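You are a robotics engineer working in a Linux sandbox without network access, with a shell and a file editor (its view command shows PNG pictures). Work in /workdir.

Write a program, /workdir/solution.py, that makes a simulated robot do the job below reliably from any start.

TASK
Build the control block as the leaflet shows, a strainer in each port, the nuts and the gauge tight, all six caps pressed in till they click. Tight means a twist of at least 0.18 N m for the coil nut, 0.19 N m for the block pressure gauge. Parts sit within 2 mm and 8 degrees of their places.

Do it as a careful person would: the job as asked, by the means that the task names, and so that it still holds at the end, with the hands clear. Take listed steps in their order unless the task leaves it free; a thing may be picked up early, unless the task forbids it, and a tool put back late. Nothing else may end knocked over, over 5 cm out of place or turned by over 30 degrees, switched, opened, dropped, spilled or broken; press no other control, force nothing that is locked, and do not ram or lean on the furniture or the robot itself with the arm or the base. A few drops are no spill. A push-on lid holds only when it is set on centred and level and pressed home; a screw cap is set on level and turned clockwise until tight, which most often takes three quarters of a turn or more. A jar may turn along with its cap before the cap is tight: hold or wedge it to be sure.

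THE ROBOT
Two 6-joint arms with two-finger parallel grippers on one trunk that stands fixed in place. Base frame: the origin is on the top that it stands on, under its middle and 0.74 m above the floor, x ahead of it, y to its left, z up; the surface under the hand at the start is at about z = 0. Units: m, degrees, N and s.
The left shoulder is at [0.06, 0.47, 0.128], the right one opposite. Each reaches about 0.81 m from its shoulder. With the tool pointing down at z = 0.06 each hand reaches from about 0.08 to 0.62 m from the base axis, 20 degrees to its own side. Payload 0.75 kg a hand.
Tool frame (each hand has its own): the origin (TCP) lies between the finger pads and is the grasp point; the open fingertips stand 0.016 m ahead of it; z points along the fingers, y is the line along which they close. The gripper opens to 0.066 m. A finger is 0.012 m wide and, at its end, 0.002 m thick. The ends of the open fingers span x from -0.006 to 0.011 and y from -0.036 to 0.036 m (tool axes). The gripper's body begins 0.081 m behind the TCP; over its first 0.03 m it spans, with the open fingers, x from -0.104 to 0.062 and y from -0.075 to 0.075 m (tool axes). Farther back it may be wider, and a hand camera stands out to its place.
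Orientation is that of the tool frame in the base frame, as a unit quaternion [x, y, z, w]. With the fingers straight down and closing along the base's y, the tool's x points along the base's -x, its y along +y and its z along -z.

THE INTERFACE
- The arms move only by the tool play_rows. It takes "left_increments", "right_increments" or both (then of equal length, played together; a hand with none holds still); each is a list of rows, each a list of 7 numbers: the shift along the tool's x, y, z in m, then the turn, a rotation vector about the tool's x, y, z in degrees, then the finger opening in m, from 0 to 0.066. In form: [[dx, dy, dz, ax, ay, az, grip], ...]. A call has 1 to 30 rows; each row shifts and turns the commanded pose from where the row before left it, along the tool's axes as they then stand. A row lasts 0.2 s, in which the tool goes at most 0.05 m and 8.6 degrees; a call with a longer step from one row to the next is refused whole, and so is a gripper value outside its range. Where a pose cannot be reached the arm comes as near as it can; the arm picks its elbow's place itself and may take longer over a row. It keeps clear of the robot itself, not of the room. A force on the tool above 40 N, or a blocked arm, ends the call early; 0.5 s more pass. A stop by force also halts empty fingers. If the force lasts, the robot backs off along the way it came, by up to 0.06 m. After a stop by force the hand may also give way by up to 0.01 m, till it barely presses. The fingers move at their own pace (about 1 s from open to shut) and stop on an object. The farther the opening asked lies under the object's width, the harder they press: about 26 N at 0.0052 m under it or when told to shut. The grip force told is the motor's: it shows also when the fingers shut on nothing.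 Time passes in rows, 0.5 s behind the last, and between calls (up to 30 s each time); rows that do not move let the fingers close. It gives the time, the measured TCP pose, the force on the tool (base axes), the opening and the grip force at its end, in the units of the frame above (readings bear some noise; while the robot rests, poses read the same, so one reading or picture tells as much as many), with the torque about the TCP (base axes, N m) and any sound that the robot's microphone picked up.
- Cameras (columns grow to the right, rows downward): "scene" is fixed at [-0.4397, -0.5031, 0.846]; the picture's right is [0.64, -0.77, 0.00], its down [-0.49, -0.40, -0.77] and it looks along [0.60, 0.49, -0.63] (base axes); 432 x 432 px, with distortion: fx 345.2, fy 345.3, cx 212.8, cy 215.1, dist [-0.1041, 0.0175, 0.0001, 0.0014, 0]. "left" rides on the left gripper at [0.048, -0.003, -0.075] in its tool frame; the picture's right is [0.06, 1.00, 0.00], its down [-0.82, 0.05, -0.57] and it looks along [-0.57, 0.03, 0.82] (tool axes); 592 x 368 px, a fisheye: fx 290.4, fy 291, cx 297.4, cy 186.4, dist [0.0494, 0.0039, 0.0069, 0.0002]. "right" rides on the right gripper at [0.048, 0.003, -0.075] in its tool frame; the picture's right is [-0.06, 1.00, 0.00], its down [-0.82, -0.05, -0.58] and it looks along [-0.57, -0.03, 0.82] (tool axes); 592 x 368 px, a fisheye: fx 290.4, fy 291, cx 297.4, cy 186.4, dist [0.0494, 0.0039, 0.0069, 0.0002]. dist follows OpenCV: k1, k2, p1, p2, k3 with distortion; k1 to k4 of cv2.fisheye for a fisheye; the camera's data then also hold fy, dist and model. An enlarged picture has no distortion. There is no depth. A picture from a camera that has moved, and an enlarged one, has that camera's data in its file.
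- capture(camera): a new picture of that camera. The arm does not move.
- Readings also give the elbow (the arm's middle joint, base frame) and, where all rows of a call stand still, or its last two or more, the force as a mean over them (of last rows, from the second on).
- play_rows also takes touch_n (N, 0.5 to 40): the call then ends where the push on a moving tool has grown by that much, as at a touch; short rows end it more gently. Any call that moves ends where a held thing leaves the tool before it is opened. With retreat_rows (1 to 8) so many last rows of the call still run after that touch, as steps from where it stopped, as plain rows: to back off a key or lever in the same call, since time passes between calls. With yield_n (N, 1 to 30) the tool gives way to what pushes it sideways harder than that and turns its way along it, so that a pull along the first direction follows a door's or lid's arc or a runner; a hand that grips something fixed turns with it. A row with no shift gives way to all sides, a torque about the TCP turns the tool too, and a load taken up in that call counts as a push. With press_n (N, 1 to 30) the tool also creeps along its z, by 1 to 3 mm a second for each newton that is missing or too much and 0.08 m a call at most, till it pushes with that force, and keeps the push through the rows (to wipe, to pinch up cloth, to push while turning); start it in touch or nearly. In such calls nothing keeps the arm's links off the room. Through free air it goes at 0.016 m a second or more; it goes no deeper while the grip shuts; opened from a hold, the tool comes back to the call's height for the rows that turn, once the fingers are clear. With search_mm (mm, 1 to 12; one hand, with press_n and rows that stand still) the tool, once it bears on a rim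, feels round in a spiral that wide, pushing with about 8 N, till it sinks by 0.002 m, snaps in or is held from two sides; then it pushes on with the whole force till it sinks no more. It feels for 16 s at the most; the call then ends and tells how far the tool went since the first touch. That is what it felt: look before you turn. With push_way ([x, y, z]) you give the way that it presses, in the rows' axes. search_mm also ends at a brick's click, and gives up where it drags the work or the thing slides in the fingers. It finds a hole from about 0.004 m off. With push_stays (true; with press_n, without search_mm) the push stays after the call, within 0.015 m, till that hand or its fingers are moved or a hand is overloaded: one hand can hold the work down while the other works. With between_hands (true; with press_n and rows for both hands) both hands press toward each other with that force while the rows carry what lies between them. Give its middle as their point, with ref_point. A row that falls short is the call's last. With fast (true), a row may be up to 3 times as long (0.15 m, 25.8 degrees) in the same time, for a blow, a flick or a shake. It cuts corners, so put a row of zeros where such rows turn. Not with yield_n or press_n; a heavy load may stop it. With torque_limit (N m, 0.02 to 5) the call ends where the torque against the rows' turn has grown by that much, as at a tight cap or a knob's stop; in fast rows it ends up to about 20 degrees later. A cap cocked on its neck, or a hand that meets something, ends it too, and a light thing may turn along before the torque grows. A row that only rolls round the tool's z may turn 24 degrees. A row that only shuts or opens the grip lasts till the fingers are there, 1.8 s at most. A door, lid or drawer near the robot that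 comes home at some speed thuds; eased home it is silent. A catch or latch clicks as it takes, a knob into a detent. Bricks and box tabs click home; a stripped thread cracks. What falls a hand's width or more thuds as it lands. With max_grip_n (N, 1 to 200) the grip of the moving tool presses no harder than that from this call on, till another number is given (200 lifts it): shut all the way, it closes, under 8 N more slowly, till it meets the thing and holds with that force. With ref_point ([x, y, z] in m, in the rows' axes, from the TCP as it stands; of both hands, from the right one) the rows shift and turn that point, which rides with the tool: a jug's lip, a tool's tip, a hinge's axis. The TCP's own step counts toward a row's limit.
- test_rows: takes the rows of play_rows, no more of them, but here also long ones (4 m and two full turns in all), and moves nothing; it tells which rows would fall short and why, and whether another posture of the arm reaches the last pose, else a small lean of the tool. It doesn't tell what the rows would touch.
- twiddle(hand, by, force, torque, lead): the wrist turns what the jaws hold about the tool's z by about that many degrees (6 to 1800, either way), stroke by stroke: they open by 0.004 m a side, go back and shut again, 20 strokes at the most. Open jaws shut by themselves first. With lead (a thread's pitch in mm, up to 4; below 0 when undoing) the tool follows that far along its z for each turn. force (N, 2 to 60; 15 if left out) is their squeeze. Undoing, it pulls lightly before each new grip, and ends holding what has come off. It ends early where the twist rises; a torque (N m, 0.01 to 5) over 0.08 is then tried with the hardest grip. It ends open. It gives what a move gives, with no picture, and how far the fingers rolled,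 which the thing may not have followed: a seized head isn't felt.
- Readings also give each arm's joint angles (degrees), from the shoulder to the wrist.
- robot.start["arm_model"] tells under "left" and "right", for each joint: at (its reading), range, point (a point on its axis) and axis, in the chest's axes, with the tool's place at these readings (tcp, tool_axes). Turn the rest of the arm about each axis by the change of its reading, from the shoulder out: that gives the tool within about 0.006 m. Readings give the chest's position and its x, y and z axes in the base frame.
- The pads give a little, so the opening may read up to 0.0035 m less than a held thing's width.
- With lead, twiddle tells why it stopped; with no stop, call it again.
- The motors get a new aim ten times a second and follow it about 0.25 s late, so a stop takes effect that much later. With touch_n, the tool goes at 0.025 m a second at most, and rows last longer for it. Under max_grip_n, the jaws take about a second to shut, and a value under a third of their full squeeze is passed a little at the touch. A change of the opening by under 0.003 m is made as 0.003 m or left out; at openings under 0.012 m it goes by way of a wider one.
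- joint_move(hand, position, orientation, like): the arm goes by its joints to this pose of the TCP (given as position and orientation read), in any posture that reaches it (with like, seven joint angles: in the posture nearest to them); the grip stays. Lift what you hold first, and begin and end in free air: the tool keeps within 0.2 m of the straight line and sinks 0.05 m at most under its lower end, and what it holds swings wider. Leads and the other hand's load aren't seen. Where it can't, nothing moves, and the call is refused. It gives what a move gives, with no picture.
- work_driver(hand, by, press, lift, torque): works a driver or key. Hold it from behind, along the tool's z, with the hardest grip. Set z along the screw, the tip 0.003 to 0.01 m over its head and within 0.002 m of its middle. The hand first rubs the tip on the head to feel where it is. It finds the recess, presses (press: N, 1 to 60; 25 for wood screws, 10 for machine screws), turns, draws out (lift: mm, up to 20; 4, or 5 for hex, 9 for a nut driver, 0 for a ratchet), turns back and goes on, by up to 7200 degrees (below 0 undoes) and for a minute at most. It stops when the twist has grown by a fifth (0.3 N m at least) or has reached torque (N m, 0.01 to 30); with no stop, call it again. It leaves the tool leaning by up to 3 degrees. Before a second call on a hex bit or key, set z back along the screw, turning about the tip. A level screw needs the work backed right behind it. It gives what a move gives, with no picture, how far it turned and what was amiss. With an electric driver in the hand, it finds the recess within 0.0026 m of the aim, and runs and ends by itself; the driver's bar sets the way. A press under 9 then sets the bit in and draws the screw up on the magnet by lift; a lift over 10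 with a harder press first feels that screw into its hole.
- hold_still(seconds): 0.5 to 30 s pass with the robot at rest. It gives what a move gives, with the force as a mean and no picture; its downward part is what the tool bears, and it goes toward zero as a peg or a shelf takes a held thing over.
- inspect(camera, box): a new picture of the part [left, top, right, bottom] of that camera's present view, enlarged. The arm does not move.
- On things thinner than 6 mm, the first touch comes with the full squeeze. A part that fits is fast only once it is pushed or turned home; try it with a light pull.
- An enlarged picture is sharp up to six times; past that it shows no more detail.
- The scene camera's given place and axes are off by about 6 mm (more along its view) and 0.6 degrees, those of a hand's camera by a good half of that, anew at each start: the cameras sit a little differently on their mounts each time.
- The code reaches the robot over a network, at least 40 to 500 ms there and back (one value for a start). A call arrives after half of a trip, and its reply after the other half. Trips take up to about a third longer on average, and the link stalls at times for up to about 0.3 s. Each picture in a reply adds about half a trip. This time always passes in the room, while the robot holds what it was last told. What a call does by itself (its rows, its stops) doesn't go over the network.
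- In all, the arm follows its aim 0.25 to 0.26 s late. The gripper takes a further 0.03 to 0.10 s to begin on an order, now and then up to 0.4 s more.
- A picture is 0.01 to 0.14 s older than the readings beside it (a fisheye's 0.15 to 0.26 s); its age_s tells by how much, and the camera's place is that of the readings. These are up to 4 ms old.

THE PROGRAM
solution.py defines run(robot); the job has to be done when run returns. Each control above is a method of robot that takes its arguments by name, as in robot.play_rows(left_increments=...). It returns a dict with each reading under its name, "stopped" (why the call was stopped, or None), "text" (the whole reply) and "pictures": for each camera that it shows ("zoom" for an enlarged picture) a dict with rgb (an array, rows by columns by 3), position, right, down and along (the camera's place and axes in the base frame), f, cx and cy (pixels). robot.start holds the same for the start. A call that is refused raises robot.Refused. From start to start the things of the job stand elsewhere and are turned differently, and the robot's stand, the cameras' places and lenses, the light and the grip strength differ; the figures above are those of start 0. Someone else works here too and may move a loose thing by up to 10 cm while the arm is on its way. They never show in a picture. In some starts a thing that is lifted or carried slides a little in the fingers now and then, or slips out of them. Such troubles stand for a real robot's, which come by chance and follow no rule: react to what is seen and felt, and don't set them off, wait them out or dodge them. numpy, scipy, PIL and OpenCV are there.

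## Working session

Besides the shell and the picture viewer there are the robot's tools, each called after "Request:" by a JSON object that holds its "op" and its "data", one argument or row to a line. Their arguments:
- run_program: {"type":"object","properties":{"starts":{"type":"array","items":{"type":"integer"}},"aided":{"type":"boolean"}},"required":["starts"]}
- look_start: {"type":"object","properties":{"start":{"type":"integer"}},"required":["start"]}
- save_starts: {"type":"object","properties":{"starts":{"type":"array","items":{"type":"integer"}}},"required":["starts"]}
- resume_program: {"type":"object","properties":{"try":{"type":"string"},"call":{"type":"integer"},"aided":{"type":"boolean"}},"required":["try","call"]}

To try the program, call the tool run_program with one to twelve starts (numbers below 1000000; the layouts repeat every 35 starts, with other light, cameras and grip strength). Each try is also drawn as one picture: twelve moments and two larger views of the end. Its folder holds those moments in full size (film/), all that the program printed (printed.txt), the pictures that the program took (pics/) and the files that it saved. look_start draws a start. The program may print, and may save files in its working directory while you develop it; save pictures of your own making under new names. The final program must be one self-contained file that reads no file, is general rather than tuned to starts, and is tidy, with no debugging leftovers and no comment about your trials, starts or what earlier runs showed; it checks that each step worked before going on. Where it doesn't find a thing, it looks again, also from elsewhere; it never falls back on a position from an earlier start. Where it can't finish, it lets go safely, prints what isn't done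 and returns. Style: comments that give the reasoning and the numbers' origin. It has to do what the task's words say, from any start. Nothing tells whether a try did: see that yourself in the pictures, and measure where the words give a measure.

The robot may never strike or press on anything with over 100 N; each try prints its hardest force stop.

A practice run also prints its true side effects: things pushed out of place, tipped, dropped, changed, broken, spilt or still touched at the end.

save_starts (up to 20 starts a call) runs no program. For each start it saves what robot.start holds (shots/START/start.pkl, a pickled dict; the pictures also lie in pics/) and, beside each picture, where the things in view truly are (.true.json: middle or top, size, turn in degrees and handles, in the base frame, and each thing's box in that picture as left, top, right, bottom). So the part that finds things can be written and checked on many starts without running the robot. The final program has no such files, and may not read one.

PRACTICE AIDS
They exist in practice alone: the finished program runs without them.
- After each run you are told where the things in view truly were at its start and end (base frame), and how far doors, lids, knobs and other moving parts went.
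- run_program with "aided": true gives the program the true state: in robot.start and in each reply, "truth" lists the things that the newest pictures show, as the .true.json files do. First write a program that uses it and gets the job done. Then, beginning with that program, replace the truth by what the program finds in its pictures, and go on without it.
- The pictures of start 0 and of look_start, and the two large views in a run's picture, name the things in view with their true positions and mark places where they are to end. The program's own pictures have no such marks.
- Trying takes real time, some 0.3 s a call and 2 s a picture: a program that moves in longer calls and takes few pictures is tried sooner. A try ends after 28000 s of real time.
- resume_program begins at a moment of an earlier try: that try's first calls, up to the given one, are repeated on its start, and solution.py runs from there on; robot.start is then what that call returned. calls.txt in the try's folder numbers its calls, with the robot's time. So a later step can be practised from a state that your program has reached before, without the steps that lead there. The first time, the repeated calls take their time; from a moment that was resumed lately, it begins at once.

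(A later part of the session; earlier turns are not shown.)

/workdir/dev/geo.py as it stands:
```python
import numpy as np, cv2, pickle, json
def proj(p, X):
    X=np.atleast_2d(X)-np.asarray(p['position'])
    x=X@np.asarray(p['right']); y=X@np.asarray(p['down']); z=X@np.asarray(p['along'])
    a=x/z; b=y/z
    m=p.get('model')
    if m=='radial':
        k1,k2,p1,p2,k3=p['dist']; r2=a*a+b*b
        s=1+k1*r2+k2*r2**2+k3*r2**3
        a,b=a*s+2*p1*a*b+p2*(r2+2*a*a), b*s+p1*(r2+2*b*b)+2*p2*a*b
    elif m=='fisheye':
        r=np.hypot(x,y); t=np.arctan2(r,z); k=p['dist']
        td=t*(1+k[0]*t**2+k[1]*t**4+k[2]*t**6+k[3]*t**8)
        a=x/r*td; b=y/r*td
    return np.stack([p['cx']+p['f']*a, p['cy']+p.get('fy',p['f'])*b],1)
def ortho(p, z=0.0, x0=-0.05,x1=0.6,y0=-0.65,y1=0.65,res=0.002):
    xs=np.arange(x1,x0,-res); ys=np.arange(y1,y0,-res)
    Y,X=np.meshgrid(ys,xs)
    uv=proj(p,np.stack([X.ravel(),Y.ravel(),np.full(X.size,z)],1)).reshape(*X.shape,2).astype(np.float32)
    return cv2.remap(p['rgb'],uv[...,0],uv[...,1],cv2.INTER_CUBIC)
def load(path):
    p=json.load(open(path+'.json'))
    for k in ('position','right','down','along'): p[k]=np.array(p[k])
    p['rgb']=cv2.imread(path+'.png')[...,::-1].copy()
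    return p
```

View /workdir/tmp/a.png

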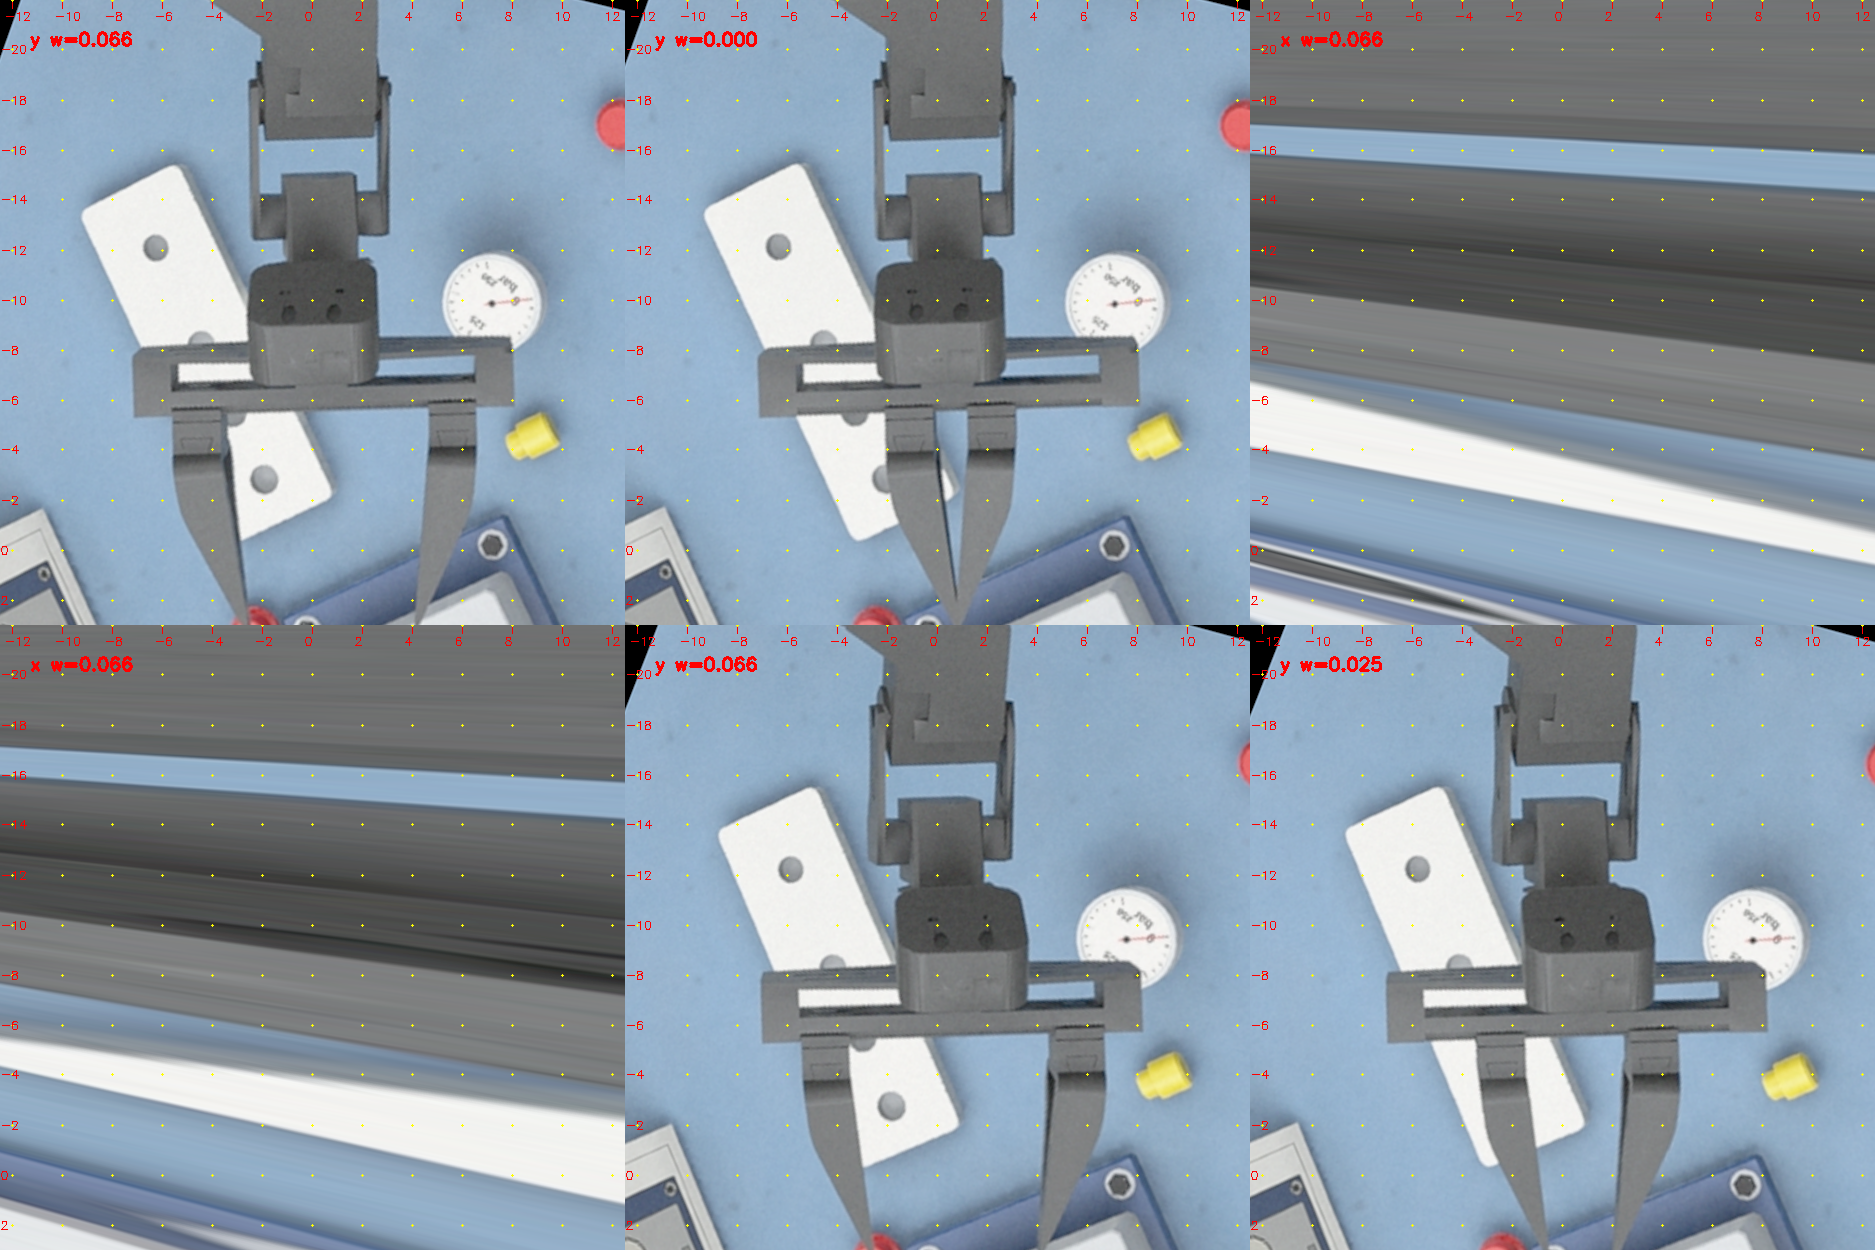

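```bash
cd /workdir; python3 - <<'EOF'
import sys; sys.path.insert(0,'/workdir/dev')
from geo import *; from kin import *
np.set_printoptions(precision=3,suppress=True,linewidth=200)
log=pickle.load(open('runs/005_start2/log.pkl','rb'))
for e in log:
    if 'r' in e:
        r=e['r']; R=Rot.from_quat(r['right_orientation']).as_matrix()
        print(r['time_s'],r['right_joint angles'],np.degrees(rv(e['C'].T@R)).round(),[ (k,v) for k,v in r.items() if not k.startswith(('left_','right_','chest','text','time','stopped'))])
print([e for e in log if 'r' in e][8]['r']['text'][:300])
EOF
```

```text
2.2 [35.3, -10.2, 0.0, 83.6, -0.5, 107.1, -4.3] [0. 1. 1.] [("right joints allow a turn about the tool's z of", [180.0, -170.0]), ('truth', [{'name': 'coil spacer', 'centre': [0.081, 0.049, 0.005], 'size': [0.028, 0.028, 0.009], 'yaw': 117.0, 'tilt': 0, 'foot_top_z': [0.0, 0.009]}, {'name': 'valve coil', 'centre': [0.352, 0.28, 0.022], 'size': [0.036, 0.063, 0.044], 'yaw': -152.0, 'tilt': 0, 'foot_top_z': [0.0, 0.044]}, {'name': 'port strainer', 'centre': [0.413, 0.119, 0.011], 'size': [0.014, 0.014, 0.022], 'yaw': -99.0, 'tilt': 0, 'foot_top_z': [0.0, 0.022]}, {'name': 'coil spacer', 'centre': [0.216, 0.096, 0.005], 'size': [0.028, 0.028, 0.009], 'yaw': 148.0, 'tilt': 0, 'foot_top_z': [0.0, 0.009]}, {'name': 'valve coil', 'centre': [0.252, 0.368, 0.022], 'size': [0.036, 0.063, 0.044], 'yaw': 60.0, 'tilt': 0, 'foot_top_z': [0.0, 0.044]}, {'name': 'port strainer', 'centre': [0.138, 0.073, 0.011], 'size': [0.014, 0.014, 0.022], 'yaw': 159.0, 'tilt': 0, 'foot_top_z': [0.0, 0.022]}, {'name': 'coil spacer', 'centre': [0.27, 0.535, 0.005], 'size': [0.028, 0.028, 0.009], 'yaw': 59.0, 'tilt': 0, 'foot_top_z': [0.0, 0.009]}, {'name': 'valve coil', 'centre': [0.433, 0.523, 0.022], 'size': [0.036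, 0.063, 0.044], 'yaw': 19.0, 'tilt': 0, 'foot_top_z': [0.0, 0.044]}, {'name': 'port strainer', 'centre': [0.447, -0.064, 0.011], 'size': [0.014, 0.014, 0.022], 'yaw': -7.0, 'tilt': 0, 'foot_top_z': [0.0, 0.022]}, {'name': 'coil nut', 'centre': [0.238, 0.189, 0.007], 'size': [0.027, 0.027, 0.014], 'yaw': -116.0, 'tilt': 0, 'foot_top_z': [0.0, 0.014]}, {'name': 'terminal cap', 'centre': [0.422, 0.059, 0.01], 'size': [0.019, 0.019, 0.024], 'yaw': -38.0, 'tilt': 90, 'foot_top_z': [0.0, 0.019]}, {'name': 'block port cap', 'centre': [0.401, -0.089, 0.012], 'size': [0.026, 0.026, 0.024], 'yaw': -136.0, 'tilt': 0, 'foot_top_z': [0.0, 0.024]}, {'name': 'coil nut', 'centre': [0.264, 0.305, 0.007], 'size': [0.027, 0.027, 0.014], 'yaw': 172.0, 'tilt': 0, 'foot_top_z': [0.0, 0.014]}, {'name': 'terminal cap', 'centre': [0.225, -0.119, 0.01], 'size': [0.019, 0.019, 0.024], 'yaw': 1.0, 'tilt': 90, 'foot_top_z': [0.0, 0.019]}, {'name': 'block port cap', 'centre': [0.113, -0.241, 0.012], 'size': [0.026, 0.026, 0.024], 'yaw': -104.0, 'tilt': 0, 'foot_top_z': [0.0, 0.024]}, {'name': 'coil nut', 'centre': [0.127, 0.279, 0.007], 'size': [0.027, 0.027, 0.014], 'yaw': 157.0, 'tilt': 0, 'foot_top_z': [0.0, 0.014]}])]
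4.7 [46.5, -26.0, 0.0, 110.2, 10.4, 58.2, -17.5] [1. 1. 0.] [("right joints allow a turn about the tool's z of", [190.0, -150.0]), ('truth', [{'name': 'coil spacer', 'centre': [0.081, 0.049, 0.005], 'size': [0.028, 0.028, 0.009], 'yaw': 117.0, 'tilt': 0, 'foot_top_z': [0.0, 0.009]}, {'name': 'valve coil', 'centre': [0.352, 0.28, 0.022], 'size': [0.036, 0.063, 0.044], 'yaw': -152.0, 'tilt': 0, 'foot_top_z': [0.0, 0.044]}, {'name': 'port strainer', 'centre': [0.413, 0.119, 0.011], 'size': [0.014, 0.014, 0.022], 'yaw': -99.0, 'tilt': 0, 'foot_top_z': [0.0, 0.022]}, {'name': 'coil spacer', 'centre': [0.216, 0.096, 0.005], 'size': [0.028, 0.028, 0.009], 'yaw': 148.0, 'tilt': 0, 'foot_top_z': [0.0, 0.009]}, {'name': 'valve coil', 'centre': [0.252, 0.368, 0.022], 'size': [0.036, 0.063, 0.044], 'yaw': 60.0, 'tilt': 0, 'foot_top_z': [0.0, 0.044]}, {'name': 'port strainer', 'centre': [0.138, 0.073, 0.011], 'size': [0.014, 0.014, 0.022], 'yaw': 159.0, 'tilt': 0, 'foot_top_z': [0.0, 0.022]}, {'name': 'coil spacer', 'centre': [0.27, 0.535, 0.005], 'size': [0.028, 0.028, 0.009], 'yaw': 59.0, 'tilt': 0, 'foot_top_z': [0.0, 0.009]}, {'name': 'valve coil', 'centre': [0.433, 0.523, 0.022], 'size': [0.036, 0.063, 0.044], 'yaw': 19.0, 'tilt': 0, 'foot_top_z': [0.0, 0.044]}, {'name': 'port strainer', 'centre': [0.447, -0.064, 0.011], 'size': [0.014, 0.014, 0.022], 'yaw': -7.0, 'tilt': 0, 'foot_top_z': [0.0, 0.022]}, {'name': 'coil nut', 'centre': [0.238, 0.189, 0.007], 'size': [0.027, 0.027, 0.014], 'yaw': -116.0, 'tilt': 0, 'foot_top_z': [0.0, 0.014]}, {'name': 'terminal cap', 'centre': [0.422, 0.059, 0.01], 'size': [0.019, 0.019, 0.024], 'yaw': -38.0, 'tilt': 90, 'foot_top_z': [0.0, 0.019]}, {'name': 'block port cap', 'centre': [0.401, -0.089, 0.012], 'size': [0.026, 0.026, 0.024], 'yaw':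 -136.0, 'tilt': 0, 'foot_top_z': [0.0, 0.024]}, {'name': 'coil nut', 'centre': [0.264, 0.305, 0.007], 'size': [0.027, 0.027, 0.014], 'yaw': 172.0, 'tilt': 0, 'foot_top_z': [0.0, 0.014]}, {'name': 'terminal cap', 'centre': [0.225, -0.119, 0.01], 'size': [0.019, 0.019, 0.024], 'yaw': 1.0, 'tilt': 90, 'foot_top_z': [0.0, 0.019]}, {'name': 'block port cap', 'centre': [0.113, -0.241, 0.012], 'size': [0.026, 0.026, 0.024], 'yaw': -104.0, 'tilt': 0, 'foot_top_z': [0.0, 0.024]}, {'name': 'coil nut', 'centre': [0.127, 0.279, 0.007], 'size': [0.027, 0.027, 0.014], 'yaw': 157.0, 'tilt': 0, 'foot_top_z': [0.0, 0.014]}])]
7.6 [53.7, -20.4, 0.0, 141.0, 161.3, 31.9, -175.2] [-1. 13.  2.] [('right hand out of reach, approached as far as the arm can', 'row 9 (row 9: joint 6 at its end (1 is at the shoulder); short by 0.012 m and 7.0 degrees)'), ("right joints allow a turn about the tool's z of", [350.0, 0.0]), ('truth', [{'name': 'coil spacer', 'centre': [0.081, 0.049, 0.005], 'size': [0.028, 0.028, 0.009], 'yaw': 117.0, 'tilt': 0, 'foot_top_z': [0.0, 0.009]}, {'name': 'valve coil', 'centre': [0.352, 0.28, 0.022], 'size': [0.036, 0.063, 0.044], 'yaw': -152.0, 'tilt': 0, 'foot_top_z': [0.0, 0.044]}, {'name': 'port strainer', 'centre': [0.413, 0.119, 0.011], 'size': [0.014, 0.014, 0.022], 'yaw': -99.0, 'tilt': 0, 'foot_top_z': [0.0, 0.022]}, {'name': 'coil spacer', 'centre': [0.216, 0.096, 0.005], 'size': [0.028, 0.028, 0.009], 'yaw': 148.0, 'tilt': 0, 'foot_top_z': [0.0, 0.009]}, {'name': 'valve coil', 'centre': [0.252, 0.368, 0.022], 'size': [0.036, 0.063, 0.044], 'yaw': 60.0, 'tilt': 0, 'foot_top_z': [0.0, 0.044]}, {'name': 'port strainer', 'centre': [0.138, 0.073, 0.011], 'size': [0.014, 0.014, 0.022], 'yaw': 159.0, 'tilt': 0, 'foot_top_z': [0.0, 0.022]}, {'name': 'coil spacer', 'centre':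 [0.27, 0.535, 0.005], 'size': [0.028, 0.028, 0.009], 'yaw': 59.0, 'tilt': 0, 'foot_top_z': [0.0, 0.009]}, {'name': 'valve coil', 'centre': [0.433, 0.523, 0.022], 'size': [0.036, 0.063, 0.044], 'yaw': 19.0, 'tilt': 0, 'foot_top_z': [0.0, 0.044]}, {'name': 'port strainer', 'centre': [0.447, -0.064, 0.011], 'size': [0.014, 0.014, 0.022], 'yaw': -7.0, 'tilt': 0, 'foot_top_z': [0.0, 0.022]}, {'name': 'coil nut', 'centre': [0.238, 0.189, 0.007], 'size': [0.027, 0.027, 0.014], 'yaw': -116.0, 'tilt': 0, 'foot_top_z': [0.0, 0.014]}, {'name': 'terminal cap', 'centre': [0.422, 0.059, 0.01], 'size': [0.019, 0.019, 0.024], 'yaw': -38.0, 'tilt': 90, 'foot_top_z': [0.0, 0.019]}, {'name': 'block port cap', 'centre': [0.401, -0.089, 0.012], 'size': [0.026, 0.026, 0.024], 'yaw': -136.0, 'tilt': 0, 'foot_top_z': [0.0, 0.024]}, {'name': 'coil nut', 'centre': [0.264, 0.305, 0.007], 'size': [0.027, 0.027, 0.014], 'yaw': 172.0, 'tilt': 0, 'foot_top_z': [0.0, 0.014]}, {'name': 'terminal cap', 'centre': [0.225, -0.119, 0.01], 'size': [0.019, 0.019, 0.024], 'yaw': 1.0, 'tilt': 90, 'foot_top_z': [0.0, 0.019]}, {'name': 'block port cap', 'centre': [0.113, -0.241, 0.012], 'size': [0.026, 0.026, 0.024], 'yaw': -104.0, 'tilt': 0, 'foot_top_z': [0.0, 0.024]}, {'name': 'coil nut', 'centre': [0.127, 0.279, 0.007], 'size': [0.027, 0.027, 0.014], 'yaw': 157.0, 'tilt': 0, 'foot_top_z': [0.0, 0.014]}])]
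8.9 [53.7, -20.4, 0.0, 141.1, 161.3, 31.9, -175.2] [-1. 13.  2.] [("right joints allow a turn about the tool's z of", [350.0, 0.0]), ('truth', [{'name': 'coil spacer', 'centre': [0.081, 0.049, 0.005], 'size': [0.028, 0.028, 0.009], 'yaw': 117.0, 'tilt': 0, 'foot_top_z': [0.0, 0.009]}, {'name': 'valve coil', 'centre': [0.352, 0.28, 0.022], 'size': [0.036, 0.063, 0.044], 'yaw': -152.0, 'tilt': 0, 'foot_top_z': [0.0, 0.044]}, {'name': 'port strainer', 'centre': [0.413, 0.119, 0.011], 'size': [0.014, 0.014, 0.022], 'yaw': -99.0, 'tilt': 0, 'foot_top_z': [0.0, 0.022]}, {'name': 'coil spacer', 'centre': [0.216, 0.096, 0.005], 'size': [0.028, 0.028, 0.009], 'yaw': 148.0, 'tilt': 0, 'foot_top_z': [0.0, 0.009]}, {'name': 'valve coil', 'centre': [0.252, 0.368, 0.022], 'size': [0.036, 0.063, 0.044], 'yaw': 60.0, 'tilt': 0, 'foot_top_z': [0.0, 0.044]}, {'name': 'port strainer', 'centre': [0.138, 0.073, 0.011], 'size': [0.014, 0.014, 0.022], 'yaw': 159.0, 'tilt': 0, 'foot_top_z': [0.0, 0.022]}, {'name': 'coil spacer', 'centre': [0.27, 0.535, 0.005], 'size': [0.028, 0.028, 0.009], 'yaw': 59.0, 'tilt': 0, 'foot_top_z': [0.0, 0.009]}, {'name': 'valve coil', 'centre': [0.433, 0.523, 0.022], 'size': [0.036, 0.063, 0.044], 'yaw': 19.0, 'tilt': 0, 'foot_top_z': [0.0, 0.044]}, {'name': 'port strainer', 'centre': [0.447, -0.064, 0.011], 'size': [0.014, 0.014, 0.022], 'yaw': -7.0, 'tilt': 0, 'foot_top_z': [0.0, 0.022]}, {'name': 'coil nut', 'centre': [0.238, 0.189, 0.007], 'size': [0.027, 0.027, 0.014], 'yaw': -116.0, 'tilt': 0, 'foot_top_z': [0.0, 0.014]}, {'name': 'terminal cap', 'centre': [0.422, 0.059, 0.01], 'size': [0.019, 0.019, 0.024], 'yaw': -38.0, 'tilt': 90, 'foot_top_z': [0.0, 0.019]}, {'name': 'block port cap', 'centre': [0.401, -0.089, 0.012], 'size': [0.026, 0.026, 0.024], 'yaw':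 -136.0, 'tilt': 0, 'foot_top_z': [0.0, 0.024]}, {'name': 'coil nut', 'centre': [0.264, 0.305, 0.007], 'size': [0.027, 0.027, 0.014], 'yaw': 172.0, 'tilt': 0, 'foot_top_z': [0.0, 0.014]}, {'name': 'terminal cap', 'centre': [0.225, -0.119, 0.01], 'size': [0.019, 0.019, 0.024], 'yaw': 1.0, 'tilt': 90, 'foot_top_z': [0.0, 0.019]}, {'name': 'block port cap', 'centre': [0.113, -0.241, 0.012], 'size': [0.026, 0.026, 0.024], 'yaw': -104.0, 'tilt': 0, 'foot_top_z': [0.0, 0.024]}, {'name': 'coil nut', 'centre': [0.127, 0.279, 0.007], 'size': [0.027, 0.027, 0.014], 'yaw': 157.0, 'tilt': 0, 'foot_top_z': [0.0, 0.014]}])]
10.2 [53.8, -20.4, 0.0, 141.1, 161.3, 31.9, -175.2] [-1. 13.  2.] [("right joints allow a turn about the tool's z of", [350.0, 0.0]), ('truth', [{'name': 'coil spacer', 'centre': [0.081, 0.049, 0.005], 'size': [0.028, 0.028, 0.009], 'yaw': 117.0, 'tilt': 0, 'foot_top_z': [0.0, 0.009]}, {'name': 'valve coil', 'centre': [0.352, 0.28, 0.022], 'size': [0.036, 0.063, 0.044], 'yaw': -152.0, 'tilt': 0, 'foot_top_z': [0.0, 0.044]}, {'name': 'port strainer', 'centre': [0.413, 0.119, 0.011], 'size': [0.014, 0.014, 0.022], 'yaw': -99.0, 'tilt': 0, 'foot_top_z': [0.0, 0.022]}, {'name': 'coil spacer', 'centre': [0.216, 0.096, 0.005], 'size': [0.028, 0.028, 0.009], 'yaw': 148.0, 'tilt': 0, 'foot_top_z': [0.0, 0.009]}, {'name': 'valve coil', 'centre': [0.252, 0.368, 0.022], 'size': [0.036, 0.063, 0.044], 'yaw': 60.0, 'tilt': 0, 'foot_top_z': [0.0, 0.044]}, {'name': 'port strainer', 'centre': [0.138, 0.073, 0.011], 'size': [0.014, 0.014, 0.022], 'yaw': 159.0, 'tilt': 0, 'foot_top_z': [0.0, 0.022]}, {'name': 'coil spacer', 'centre': [0.27, 0.535, 0.005], 'size': [0.028, 0.028, 0.009], 'yaw': 59.0, 'tilt': 0, 'foot_top_z': [0.0, 0.009]}, {'name': 'valve coil', 'centre': [0.433, 0.523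, 0.022], 'size': [0.036, 0.063, 0.044], 'yaw': 19.0, 'tilt': 0, 'foot_top_z': [0.0, 0.044]}, {'name': 'port strainer', 'centre': [0.447, -0.064, 0.011], 'size': [0.014, 0.014, 0.022], 'yaw': -7.0, 'tilt': 0, 'foot_top_z': [0.0, 0.022]}, {'name': 'coil nut', 'centre': [0.238, 0.189, 0.007], 'size': [0.027, 0.027, 0.014], 'yaw': -116.0, 'tilt': 0, 'foot_top_z': [0.0, 0.014]}, {'name': 'terminal cap', 'centre': [0.422, 0.059, 0.01], 'size': [0.019, 0.019, 0.024], 'yaw': -38.0, 'tilt': 90, 'foot_top_z': [0.0, 0.019]}, {'name': 'block port cap', 'centre': [0.401, -0.089, 0.012], 'size': [0.026, 0.026, 0.024], 'yaw': -136.0, 'tilt': 0, 'foot_top_z': [0.0, 0.024]}, {'name': 'coil nut', 'centre': [0.264, 0.305, 0.007], 'size': [0.027, 0.027, 0.014], 'yaw': 172.0, 'tilt': 0, 'foot_top_z': [0.0, 0.014]}, {'name': 'terminal cap', 'centre': [0.225, -0.119, 0.01], 'size': [0.019, 0.019, 0.024], 'yaw': 1.0, 'tilt': 90, 'foot_top_z': [0.0, 0.019]}, {'name': 'block port cap', 'centre': [0.113, -0.241, 0.012], 'size': [0.026, 0.026, 0.024], 'yaw': -104.0, 'tilt': 0, 'foot_top_z': [0.0, 0.024]}, {'name': 'coil nut', 'centre': [0.127, 0.279, 0.007], 'size': [0.027, 0.027, 0.014], 'yaw': 157.0, 'tilt': 0, 'foot_top_z': [0.0, 0.014]}])]
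12.8 [53.8, -20.2, 0.0, 141.2, 161.6, 32.3, -175.4] [-1. 13.  2.] [("right joints allow a turn about the tool's z of", [350.0, 0.0]), ('truth', [{'name': 'coil spacer', 'centre': [0.081, 0.049, 0.005], 'size': [0.028, 0.028, 0.009], 'yaw': 117.0, 'tilt': 0, 'foot_top_z': [0.0, 0.009]}, {'name': 'valve coil', 'centre': [0.352, 0.28, 0.022], 'size': [0.036, 0.063, 0.044], 'yaw': -152.0, 'tilt': 0, 'foot_top_z': [0.0, 0.044]}, {'name': 'port strainer', 'centre': [0.413, 0.119, 0.011], 'size': [0.014, 0.014, 0.022], 'yaw': -99.0, 'tilt': 0, 'foot_top_z': [0.0, 0.022]}, {'name': 'coil spacer', 'centre': [0.216, 0.096, 0.005], 'size': [0.028, 0.028, 0.009], 'yaw': 148.0, 'tilt': 0, 'foot_top_z': [0.0, 0.009]}, {'name': 'valve coil', 'centre': [0.252, 0.368, 0.022], 'size': [0.036, 0.063, 0.044], 'yaw': 60.0, 'tilt': 0, 'foot_top_z': [0.0, 0.044]}, {'name': 'port strainer', 'centre': [0.138, 0.073, 0.011], 'size': [0.014, 0.014, 0.022], 'yaw': 159.0, 'tilt': 0, 'foot_top_z': [0.0, 0.022]}, {'name': 'coil spacer', 'centre': [0.27, 0.535, 0.005], 'size': [0.028, 0.028, 0.009], 'yaw': 59.0, 'tilt': 0, 'foot_top_z': [0.0, 0.009]}, {'name': 'valve coil', 'centre': [0.433, 0.523, 0.022], 'size': [0.036, 0.063, 0.044], 'yaw': 19.0, 'tilt': 0, 'foot_top_z': [0.0, 0.044]}, {'name': 'port strainer', 'centre': [0.447, -0.064, 0.011], 'size': [0.014, 0.014, 0.022], 'yaw': -7.0, 'tilt': 0, 'foot_top_z': [0.0, 0.022]}, {'name': 'coil nut', 'centre': [0.238, 0.189, 0.007], 'size': [0.027, 0.027, 0.014], 'yaw': -116.0, 'tilt': 0, 'foot_top_z': [0.0, 0.014]}, {'name': 'terminal cap', 'centre': [0.422, 0.059, 0.01], 'size': [0.019, 0.019, 0.024], 'yaw': -38.0, 'tilt': 90, 'foot_top_z': [0.0, 0.019]}, {'name': 'block port cap', 'centre': [0.401, -0.089, 0.012], 'size': [0.026, 0.026, 0.024], 'yaw':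 -136.0, 'tilt': 0, 'foot_top_z': [0.0, 0.024]}, {'name': 'coil nut', 'centre': [0.264, 0.305, 0.007], 'size': [0.027, 0.027, 0.014], 'yaw': 172.0, 'tilt': 0, 'foot_top_z': [0.0, 0.014]}, {'name': 'terminal cap', 'centre': [0.225, -0.119, 0.01], 'size': [0.019, 0.019, 0.024], 'yaw': 1.0, 'tilt': 90, 'foot_top_z': [0.0, 0.019]}, {'name': 'block port cap', 'centre': [0.113, -0.241, 0.012], 'size': [0.026, 0.026, 0.024], 'yaw': -104.0, 'tilt': 0, 'foot_top_z': [0.0, 0.024]}, {'name': 'coil nut', 'centre': [0.127, 0.279, 0.007], 'size': [0.027, 0.027, 0.014], 'yaw': 157.0, 'tilt': 0, 'foot_top_z': [0.0, 0.014]}])]
14.2 [53.8, -20.2, 0.0, 141.2, 161.4, 32.4, -175.4] [-1. 13.  2.] [("right joints allow a turn about the tool's z of", [350.0, 0.0]), ('truth', [{'name': 'coil spacer', 'centre': [0.081, 0.049, 0.005], 'size': [0.028, 0.028, 0.009], 'yaw': 117.0, 'tilt': 0, 'foot_top_z': [0.0, 0.009]}, {'name': 'valve coil', 'centre': [0.352, 0.28, 0.022], 'size': [0.036, 0.063, 0.044], 'yaw': -152.0, 'tilt': 0, 'foot_top_z': [0.0, 0.044]}, {'name': 'port strainer', 'centre': [0.413, 0.119, 0.011], 'size': [0.014, 0.014, 0.022], 'yaw': -99.0, 'tilt': 0, 'foot_top_z': [0.0, 0.022]}, {'name': 'coil spacer', 'centre': [0.216, 0.096, 0.005], 'size': [0.028, 0.028, 0.009], 'yaw': 148.0, 'tilt': 0, 'foot_top_z': [0.0, 0.009]}, {'name': 'valve coil', 'centre': [0.252, 0.368, 0.022], 'size': [0.036, 0.063, 0.044], 'yaw': 60.0, 'tilt': 0, 'foot_top_z': [0.0, 0.044]}, {'name': 'port strainer', 'centre': [0.138, 0.073, 0.011], 'size': [0.014, 0.014, 0.022], 'yaw': 159.0, 'tilt': 0, 'foot_top_z': [0.0, 0.022]}, {'name': 'coil spacer', 'centre': [0.27, 0.535, 0.005], 'size': [0.028, 0.028, 0.009], 'yaw': 59.0, 'tilt': 0, 'foot_top_z': [0.0, 0.009]}, {'name': 'valve coil', 'centre': [0.433, 0.523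, 0.022], 'size': [0.036, 0.063, 0.044], 'yaw': 19.0, 'tilt': 0, 'foot_top_z': [0.0, 0.044]}, {'name': 'port strainer', 'centre': [0.447, -0.064, 0.011], 'size': [0.014, 0.014, 0.022], 'yaw': -7.0, 'tilt': 0, 'foot_top_z': [0.0, 0.022]}, {'name': 'coil nut', 'centre': [0.238, 0.189, 0.007], 'size': [0.027, 0.027, 0.014], 'yaw': -116.0, 'tilt': 0, 'foot_top_z': [0.0, 0.014]}, {'name': 'terminal cap', 'centre': [0.422, 0.059, 0.01], 'size': [0.019, 0.019, 0.024], 'yaw': -38.0, 'tilt': 90, 'foot_top_z': [0.0, 0.019]}, {'name': 'block port cap', 'centre': [0.401, -0.089, 0.012], 'size': [0.026, 0.026, 0.024], 'yaw': -136.0, 'tilt': 0, 'foot_top_z': [0.0, 0.024]}, {'name': 'coil nut', 'centre': [0.264, 0.305, 0.007], 'size': [0.027, 0.027, 0.014], 'yaw': 172.0, 'tilt': 0, 'foot_top_z': [0.0, 0.014]}, {'name': 'terminal cap', 'centre': [0.225, -0.119, 0.01], 'size': [0.019, 0.019, 0.024], 'yaw': 1.0, 'tilt': 90, 'foot_top_z': [0.0, 0.019]}, {'name': 'block port cap', 'centre': [0.113, -0.241, 0.012], 'size': [0.026, 0.026, 0.024], 'yaw': -104.0, 'tilt': 0, 'foot_top_z': [0.0, 0.024]}, {'name': 'coil nut', 'centre': [0.127, 0.279, 0.007], 'size': [0.027, 0.027, 0.014], 'yaw': 157.0, 'tilt': 0, 'foot_top_z': [0.0, 0.014]}])]
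< truncated lines 8-15 >
...'yaw': 172.0, 'tilt': 0, 'foot_top_z': [0.0, 0.014]}, {'name': 'terminal cap', 'centre': [0.225, -0.119, 0.01], 'size': [0.019, 0.019, 0.024], 'yaw': 1.0, 'tilt': 90, 'foot_top_z': [0.0, 0.019]}, {'name': 'block port cap', 'centre': [0.113, -0.241, 0.012], 'size': [0.026, 0.026, 0.024], 'yaw': -104.0, 'tilt': 0, 'foot_top_z': [0.0, 0.024]}, {'name': 'coil nut', 'centre': [0.127, 0.279, 0.007], 'size': [0.027, 0.027, 0.014], 'yaw': 157.0, 'tilt': 0, 'foot_top_z': [0.0, 0.014]}])]
27.0 [51.8, -20.1, 0.0, 141.2, 154.4, 32.4, -175.3] [-20.  -3. 165.] [("right joints allow a turn about the tool's z of", [350.0, 0.0]), ('truth', [{'name': 'coil spacer', 'centre': [0.081, 0.049, 0.005], 'size': [0.028, 0.028, 0.009], 'yaw': 117.0, 'tilt': 0, 'foot_top_z': [0.0, 0.009]}, {'name': 'valve coil', 'centre': [0.352, 0.28, 0.022], 'size': [0.036, 0.063, 0.044], 'yaw': -152.0, 'tilt': 0, 'foot_top_z': [0.0, 0.044]}, {'name': 'port strainer', 'centre': [0.413, 0.119, 0.011], 'size': [0.014, 0.014, 0.022], 'yaw': -99.0, 'tilt': 0, 'foot_top_z': [0.0, 0.022]}, {'name': 'coil spacer', 'centre': [0.216, 0.096, 0.005], 'size': [0.028, 0.028, 0.009], 'yaw': 148.0, 'tilt': 0, 'foot_top_z': [0.0, 0.009]}, {'name': 'valve coil', 'centre': [0.252, 0.368, 0.022], 'size': [0.036, 0.063, 0.044], 'yaw': 60.0, 'tilt': 0, 'foot_top_z': [0.0, 0.044]}, {'name': 'port strainer', 'centre': [0.138, 0.073, 0.011], 'size': [0.014, 0.014, 0.022], 'yaw': 159.0, 'tilt': 0, 'foot_top_z': [0.0, 0.022]}, {'name': 'coil spacer', 'centre': [0.27, 0.535, 0.005], 'size': [0.028, 0.028, 0.009], 'yaw': 59.0, 'tilt': 0, 'foot_top_z': [0.0, 0.009]}, {'name': 'valve coil', 'centre': [0.433, 0.523, 0.022], 'size': [0.036, 0.063, 0.044], 'yaw': 19.0, 'tilt': 0, 'foot_top_z': [0.0, 0.044]}, {'name':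 'port strainer', 'centre': [0.447, -0.064, 0.011], 'size': [0.014, 0.014, 0.022], 'yaw': -7.0, 'tilt': 0, 'foot_top_z': [0.0, 0.022]}, {'name': 'coil nut', 'centre': [0.238, 0.189, 0.007], 'size': [0.027, 0.027, 0.014], 'yaw': -116.0, 'tilt': 0, 'foot_top_z': [0.0, 0.014]}, {'name': 'terminal cap', 'centre': [0.422, 0.059, 0.01], 'size': [0.019, 0.019, 0.024], 'yaw': -38.0, 'tilt': 90, 'foot_top_z': [0.0, 0.019]}, {'name': 'block port cap', 'centre': [0.401, -0.089, 0.012], 'size': [0.026, 0.026, 0.024], 'yaw': -136.0, 'tilt': 0, 'foot_top_z': [0.0, 0.024]}, {'name': 'coil nut', 'centre': [0.264, 0.305, 0.007], 'size': [0.027, 0.027, 0.014], 'yaw': 172.0, 'tilt': 0, 'foot_top_z': [0.0, 0.014]}, {'name': 'terminal cap', 'centre': [0.225, -0.119, 0.01], 'size': [0.019, 0.019, 0.024], 'yaw': 1.0, 'tilt': 90, 'foot_top_z': [0.0, 0.019]}, {'name': 'block port cap', 'centre': [0.113, -0.241, 0.012], 'size': [0.026, 0.026, 0.024], 'yaw': -104.0, 'tilt': 0, 'foot_top_z': [0.0, 0.024]}, {'name': 'coil nut', 'centre': [0.127, 0.279, 0.007], 'size': [0.027, 0.027, 0.014], 'yaw': 157.0, 'tilt': 0, 'foot_top_z': [0.0, 0.014]}])]
28.3 [51.8, -20.1, 0.0, 141.2, 154.4, 32.4, -175.3] [-20.  -3. 165.] [("right joints allow a turn about the tool's z of", [350.0, 0.0]), ('truth', [{'name': 'coil spacer', 'centre': [0.081, 0.049, 0.005], 'size': [0.028, 0.028, 0.009], 'yaw': 117.0, 'tilt': 0, 'foot_top_z': [0.0, 0.009]}, {'name': 'valve coil', 'centre': [0.352, 0.28, 0.022], 'size': [0.036, 0.063, 0.044], 'yaw': -152.0, 'tilt': 0, 'foot_top_z': [0.0, 0.044]}, {'name': 'port strainer', 'centre': [0.413, 0.119, 0.011], 'size': [0.014, 0.014, 0.022], 'yaw': -99.0, 'tilt': 0, 'foot_top_z': [0.0, 0.022]}, {'name': 'coil spacer', 'centre': [0.216, 0.096, 0.005], 'size': [0.028, 0.028, 0.009], 'yaw':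 148.0, 'tilt': 0, 'foot_top_z': [0.0, 0.009]}, {'name': 'valve coil', 'centre': [0.252, 0.368, 0.022], 'size': [0.036, 0.063, 0.044], 'yaw': 60.0, 'tilt': 0, 'foot_top_z': [0.0, 0.044]}, {'name': 'port strainer', 'centre': [0.138, 0.073, 0.011], 'size': [0.014, 0.014, 0.022], 'yaw': 159.0, 'tilt': 0, 'foot_top_z': [0.0, 0.022]}, {'name': 'coil spacer', 'centre': [0.27, 0.535, 0.005], 'size': [0.028, 0.028, 0.009], 'yaw': 59.0, 'tilt': 0, 'foot_top_z': [0.0, 0.009]}, {'name': 'valve coil', 'centre': [0.433, 0.523, 0.022], 'size': [0.036, 0.063, 0.044], 'yaw': 19.0, 'tilt': 0, 'foot_top_z': [0.0, 0.044]}, {'name': 'port strainer', 'centre': [0.447, -0.064, 0.011], 'size': [0.014, 0.014, 0.022], 'yaw': -7.0, 'tilt': 0, 'foot_top_z': [0.0, 0.022]}, {'name': 'coil nut', 'centre': [0.238, 0.189, 0.007], 'size': [0.027, 0.027, 0.014], 'yaw': -116.0, 'tilt': 0, 'foot_top_z': [0.0, 0.014]}, {'name': 'terminal cap', 'centre': [0.422, 0.059, 0.01], 'size': [0.019, 0.019, 0.024], 'yaw': -38.0, 'tilt': 90, 'foot_top_z': [0.0, 0.019]}, {'name': 'block port cap', 'centre': [0.401, -0.089, 0.012], 'size': [0.026, 0.026, 0.024], 'yaw': -136.0, 'tilt': 0, 'foot_top_z': [0.0, 0.024]}, {'name': 'coil nut', 'centre': [0.264, 0.305, 0.007], 'size': [0.027, 0.027, 0.014], 'yaw': 172.0, 'tilt': 0, 'foot_top_z': [0.0, 0.014]}, {'name': 'terminal cap', 'centre': [0.225, -0.119, 0.01], 'size': [0.019, 0.019, 0.024], 'yaw': 1.0, 'tilt': 90, 'foot_top_z': [0.0, 0.019]}, {'name': 'block port cap', 'centre': [0.113, -0.241, 0.012], 'size': [0.026, 0.026, 0.024], 'yaw': -104.0, 'tilt': 0, 'foot_top_z': [0.0, 0.024]}, {'name': 'coil nut', 'centre': [0.127, 0.279, 0.007], 'size': [0.027, 0.027, 0.014], 'yaw': 157.0, 'tilt': 0, 'foot_top_z': [0.0, 0.014]}])]
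30.5 [51.6, -20.1, 0.0, 141.1, 153.6, 32.5, -175.0] [-20.  -4. 165.] [("right joints allow a turn about the tool's z of", [350.0, 0.0]), ('truth', [{'name': 'coil spacer', 'centre': [0.081, 0.049, 0.005], 'size': [0.028, 0.028, 0.009], 'yaw': 117.0, 'tilt': 0, 'foot_top_z': [0.0, 0.009]}, {'name': 'valve coil', 'centre': [0.352, 0.28, 0.022], 'size': [0.036, 0.063, 0.044], 'yaw': -152.0, 'tilt': 0, 'foot_top_z': [0.0, 0.044]}, {'name': 'port strainer', 'centre': [0.413, 0.119, 0.011], 'size': [0.014, 0.014, 0.022], 'yaw': -99.0, 'tilt': 0, 'foot_top_z': [0.0, 0.022]}, {'name': 'coil spacer', 'centre': [0.216, 0.096, 0.005], 'size': [0.028, 0.028, 0.009], 'yaw': 148.0, 'tilt': 0, 'foot_top_z': [0.0, 0.009]}, {'name': 'valve coil', 'centre': [0.252, 0.368, 0.022], 'size': [0.036, 0.063, 0.044], 'yaw': 60.0, 'tilt': 0, 'foot_top_z': [0.0, 0.044]}, {'name': 'port strainer', 'centre': [0.138, 0.073, 0.011], 'size': [0.014, 0.014, 0.022], 'yaw': 159.0, 'tilt': 0, 'foot_top_z': [0.0, 0.022]}, {'name': 'coil spacer', 'centre': [0.27, 0.535, 0.005], 'size': [0.028, 0.028, 0.009], 'yaw': 59.0, 'tilt': 0, 'foot_top_z': [0.0, 0.009]}, {'name': 'valve coil', 'centre': [0.433, 0.523, 0.022], 'size': [0.036, 0.063, 0.044], 'yaw': 19.0, 'tilt': 0, 'foot_top_z': [0.0, 0.044]}, {'name': 'port strainer', 'centre': [0.447, -0.064, 0.011], 'size': [0.014, 0.014, 0.022], 'yaw': -7.0, 'tilt': 0, 'foot_top_z': [0.0, 0.022]}, {'name': 'coil nut', 'centre': [0.238, 0.189, 0.007], 'size': [0.027, 0.027, 0.014], 'yaw': -116.0, 'tilt': 0, 'foot_top_z': [0.0, 0.014]}, {'name': 'terminal cap', 'centre': [0.422, 0.059, 0.01], 'size': [0.019, 0.019, 0.024], 'yaw': -38.0, 'tilt': 90, 'foot_top_z': [0.0, 0.019]}, {'name': 'block port cap', 'centre': [0.401, -0.089, 0.012], 'size': [0.026, 0.026, 0.024], 'yaw':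 -136.0, 'tilt': 0, 'foot_top_z': [0.0, 0.024]}, {'name': 'coil nut', 'centre': [0.264, 0.305, 0.007], 'size': [0.027, 0.027, 0.014], 'yaw': 172.0, 'tilt': 0, 'foot_top_z': [0.0, 0.014]}, {'name': 'terminal cap', 'centre': [0.225, -0.119, 0.01], 'size': [0.019, 0.019, 0.024], 'yaw': 1.0, 'tilt': 90, 'foot_top_z': [0.0, 0.019]}, {'name': 'block port cap', 'centre': [0.113, -0.241, 0.012], 'size': [0.026, 0.026, 0.024], 'yaw': -104.0, 'tilt': 0, 'foot_top_z': [0.0, 0.024]}, {'name': 'coil nut', 'centre': [0.127, 0.279, 0.007], 'size': [0.027, 0.027, 0.014], 'yaw': 157.0, 'tilt': 0, 'foot_top_z': [0.0, 0.014]}])]
31.9 [51.6, -20.1, 0.0, 141.1, 153.6, 32.5, -175.0] [-20.  -4. 165.] [("right joints allow a turn about the tool's z of", [350.0, 0.0]), ('truth', [{'name': 'coil spacer', 'centre': [0.081, 0.049, 0.005], 'size': [0.028, 0.028, 0.009], 'yaw': 117.0, 'tilt': 0, 'foot_top_z': [0.0, 0.009]}, {'name': 'valve coil', 'centre': [0.352, 0.28, 0.022], 'size': [0.036, 0.063, 0.044], 'yaw': -152.0, 'tilt': 0, 'foot_top_z': [0.0, 0.044]}, {'name': 'port strainer', 'centre': [0.413, 0.119, 0.011], 'size': [0.014, 0.014, 0.022], 'yaw': -99.0, 'tilt': 0, 'foot_top_z': [0.0, 0.022]}, {'name': 'coil spacer', 'centre': [0.216, 0.096, 0.005], 'size': [0.028, 0.028, 0.009], 'yaw': 148.0, 'tilt': 0, 'foot_top_z': [0.0, 0.009]}, {'name': 'valve coil', 'centre': [0.252, 0.368, 0.022], 'size': [0.036, 0.063, 0.044], 'yaw': 60.0, 'tilt': 0, 'foot_top_z': [0.0, 0.044]}, {'name': 'port strainer', 'centre': [0.138, 0.073, 0.011], 'size': [0.014, 0.014, 0.022], 'yaw': 159.0, 'tilt': 0, 'foot_top_z': [0.0, 0.022]}, {'name': 'coil spacer', 'centre': [0.27, 0.535, 0.005], 'size': [0.028, 0.028, 0.009], 'yaw': 59.0, 'tilt': 0, 'foot_top_z': [0.0, 0.009]}, {'name': 'valve coil', 'centre': [0.433, 0.523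, 0.022], 'size': [0.036, 0.063, 0.044], 'yaw': 19.0, 'tilt': 0, 'foot_top_z': [0.0, 0.044]}, {'name': 'port strainer', 'centre': [0.447, -0.064, 0.011], 'size': [0.014, 0.014, 0.022], 'yaw': -7.0, 'tilt': 0, 'foot_top_z': [0.0, 0.022]}, {'name': 'coil nut', 'centre': [0.238, 0.189, 0.007], 'size': [0.027, 0.027, 0.014], 'yaw': -116.0, 'tilt': 0, 'foot_top_z': [0.0, 0.014]}, {'name': 'terminal cap', 'centre': [0.422, 0.059, 0.01], 'size': [0.019, 0.019, 0.024], 'yaw': -38.0, 'tilt': 90, 'foot_top_z': [0.0, 0.019]}, {'name': 'block port cap', 'centre': [0.401, -0.089, 0.012], 'size': [0.026, 0.026, 0.024], 'yaw': -136.0, 'tilt': 0, 'foot_top_z': [0.0, 0.024]}, {'name': 'coil nut', 'centre': [0.264, 0.305, 0.007], 'size': [0.027, 0.027, 0.014], 'yaw': 172.0, 'tilt': 0, 'foot_top_z': [0.0, 0.014]}, {'name': 'terminal cap', 'centre': [0.225, -0.119, 0.01], 'size': [0.019, 0.019, 0.024], 'yaw': 1.0, 'tilt': 90, 'foot_top_z': [0.0, 0.019]}, {'name': 'block port cap', 'centre': [0.113, -0.241, 0.012], 'size': [0.026, 0.026, 0.024], 'yaw': -104.0, 'tilt': 0, 'foot_top_z': [0.0, 0.024]}, {'name': 'coil nut', 'centre': [0.127, 0.279, 0.007], 'size': [0.027, 0.027, 0.014], 'yaw': 157.0, 'tilt': 0, 'foot_top_z': [0.0, 0.014]}])]
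33.3 [51.6, -20.1, 0.0, 141.1, 153.6, 32.5, -175.0] [-20.  -4. 165.] [("right joints allow a turn about the tool's z of", [350.0, 0.0]), ('truth', [{'name': 'coil spacer', 'centre': [0.081, 0.049, 0.005], 'size': [0.028, 0.028, 0.009], 'yaw': 117.0, 'tilt': 0, 'foot_top_z': [0.0, 0.009]}, {'name': 'valve coil', 'centre': [0.352, 0.28, 0.022], 'size': [0.036, 0.063, 0.044], 'yaw': -152.0, 'tilt': 0, 'foot_top_z': [0.0, 0.044]}, {'name': 'port strainer', 'centre': [0.413, 0.119, 0.011], 'size': [0.014, 0.014, 0.022], 'yaw': -99.0, 'tilt': 0, 'foot_top_z': [0.0, 0.022]}, {'name': 'coil spacer', 'centre': [0.216, 0.096, 0.005], 'size': [0.028, 0.028, 0.009], 'yaw': 148.0, 'tilt': 0, 'foot_top_z': [0.0, 0.009]}, {'name': 'valve coil', 'centre': [0.252, 0.368, 0.022], 'size': [0.036, 0.063, 0.044], 'yaw': 60.0, 'tilt': 0, 'foot_top_z': [0.0, 0.044]}, {'name': 'port strainer', 'centre': [0.138, 0.073, 0.011], 'size': [0.014, 0.014, 0.022], 'yaw': 159.0, 'tilt': 0, 'foot_top_z': [0.0, 0.022]}, {'name': 'coil spacer', 'centre': [0.27, 0.535, 0.005], 'size': [0.028, 0.028, 0.009], 'yaw': 59.0, 'tilt': 0, 'foot_top_z': [0.0, 0.009]}, {'name': 'valve coil', 'centre': [0.433, 0.523, 0.022], 'size': [0.036, 0.063, 0.044], 'yaw': 19.0, 'tilt': 0, 'foot_top_z': [0.0, 0.044]}, {'name': 'port strainer', 'centre': [0.447, -0.064, 0.011], 'size': [0.014, 0.014, 0.022], 'yaw': -7.0, 'tilt': 0, 'foot_top_z': [0.0, 0.022]}, {'name': 'coil nut', 'centre': [0.238, 0.189, 0.007], 'size': [0.027, 0.027, 0.014], 'yaw': -116.0, 'tilt': 0, 'foot_top_z': [0.0, 0.014]}, {'name': 'terminal cap', 'centre': [0.422, 0.059, 0.01], 'size': [0.019, 0.019, 0.024], 'yaw': -38.0, 'tilt': 90, 'foot_top_z': [0.0, 0.019]}, {'name': 'block port cap', 'centre': [0.401, -0.089, 0.012], 'size': [0.026, 0.026, 0.024], 'yaw':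 -136.0, 'tilt': 0, 'foot_top_z': [0.0, 0.024]}, {'name': 'coil nut', 'centre': [0.264, 0.305, 0.007], 'size': [0.027, 0.027, 0.014], 'yaw': 172.0, 'tilt': 0, 'foot_top_z': [0.0, 0.014]}, {'name': 'terminal cap', 'centre': [0.225, -0.119, 0.01], 'size': [0.019, 0.019, 0.024], 'yaw': 1.0, 'tilt': 90, 'foot_top_z': [0.0, 0.019]}, {'name': 'block port cap', 'centre': [0.113, -0.241, 0.012], 'size': [0.026, 0.026, 0.024], 'yaw': -104.0, 'tilt': 0, 'foot_top_z': [0.0, 0.024]}, {'name': 'coil nut', 'centre': [0.127, 0.279, 0.007], 'size': [0.027, 0.027, 0.014], 'yaw': 157.0, 'tilt': 0, 'foot_top_z': [0.0, 0.014]}])]
time_s: 17.7
left_position: [0.3909, 0.3704, 0.267]
left_orientation: [0.0, 1.0, 0.004, -0.01]
left_wrist_force: [-0.1, 0.1, 0.6]
left_wrist_torque: [-0.01, 0.01, 0.03]
left_gripper_width: 0.0661
left_gripper_force: 0.1
left_joint angles: [16.8, -1.4, 0.0, 84.2, -0.1, 98.4, 16.7]
left_elbow: [0.11, 
```

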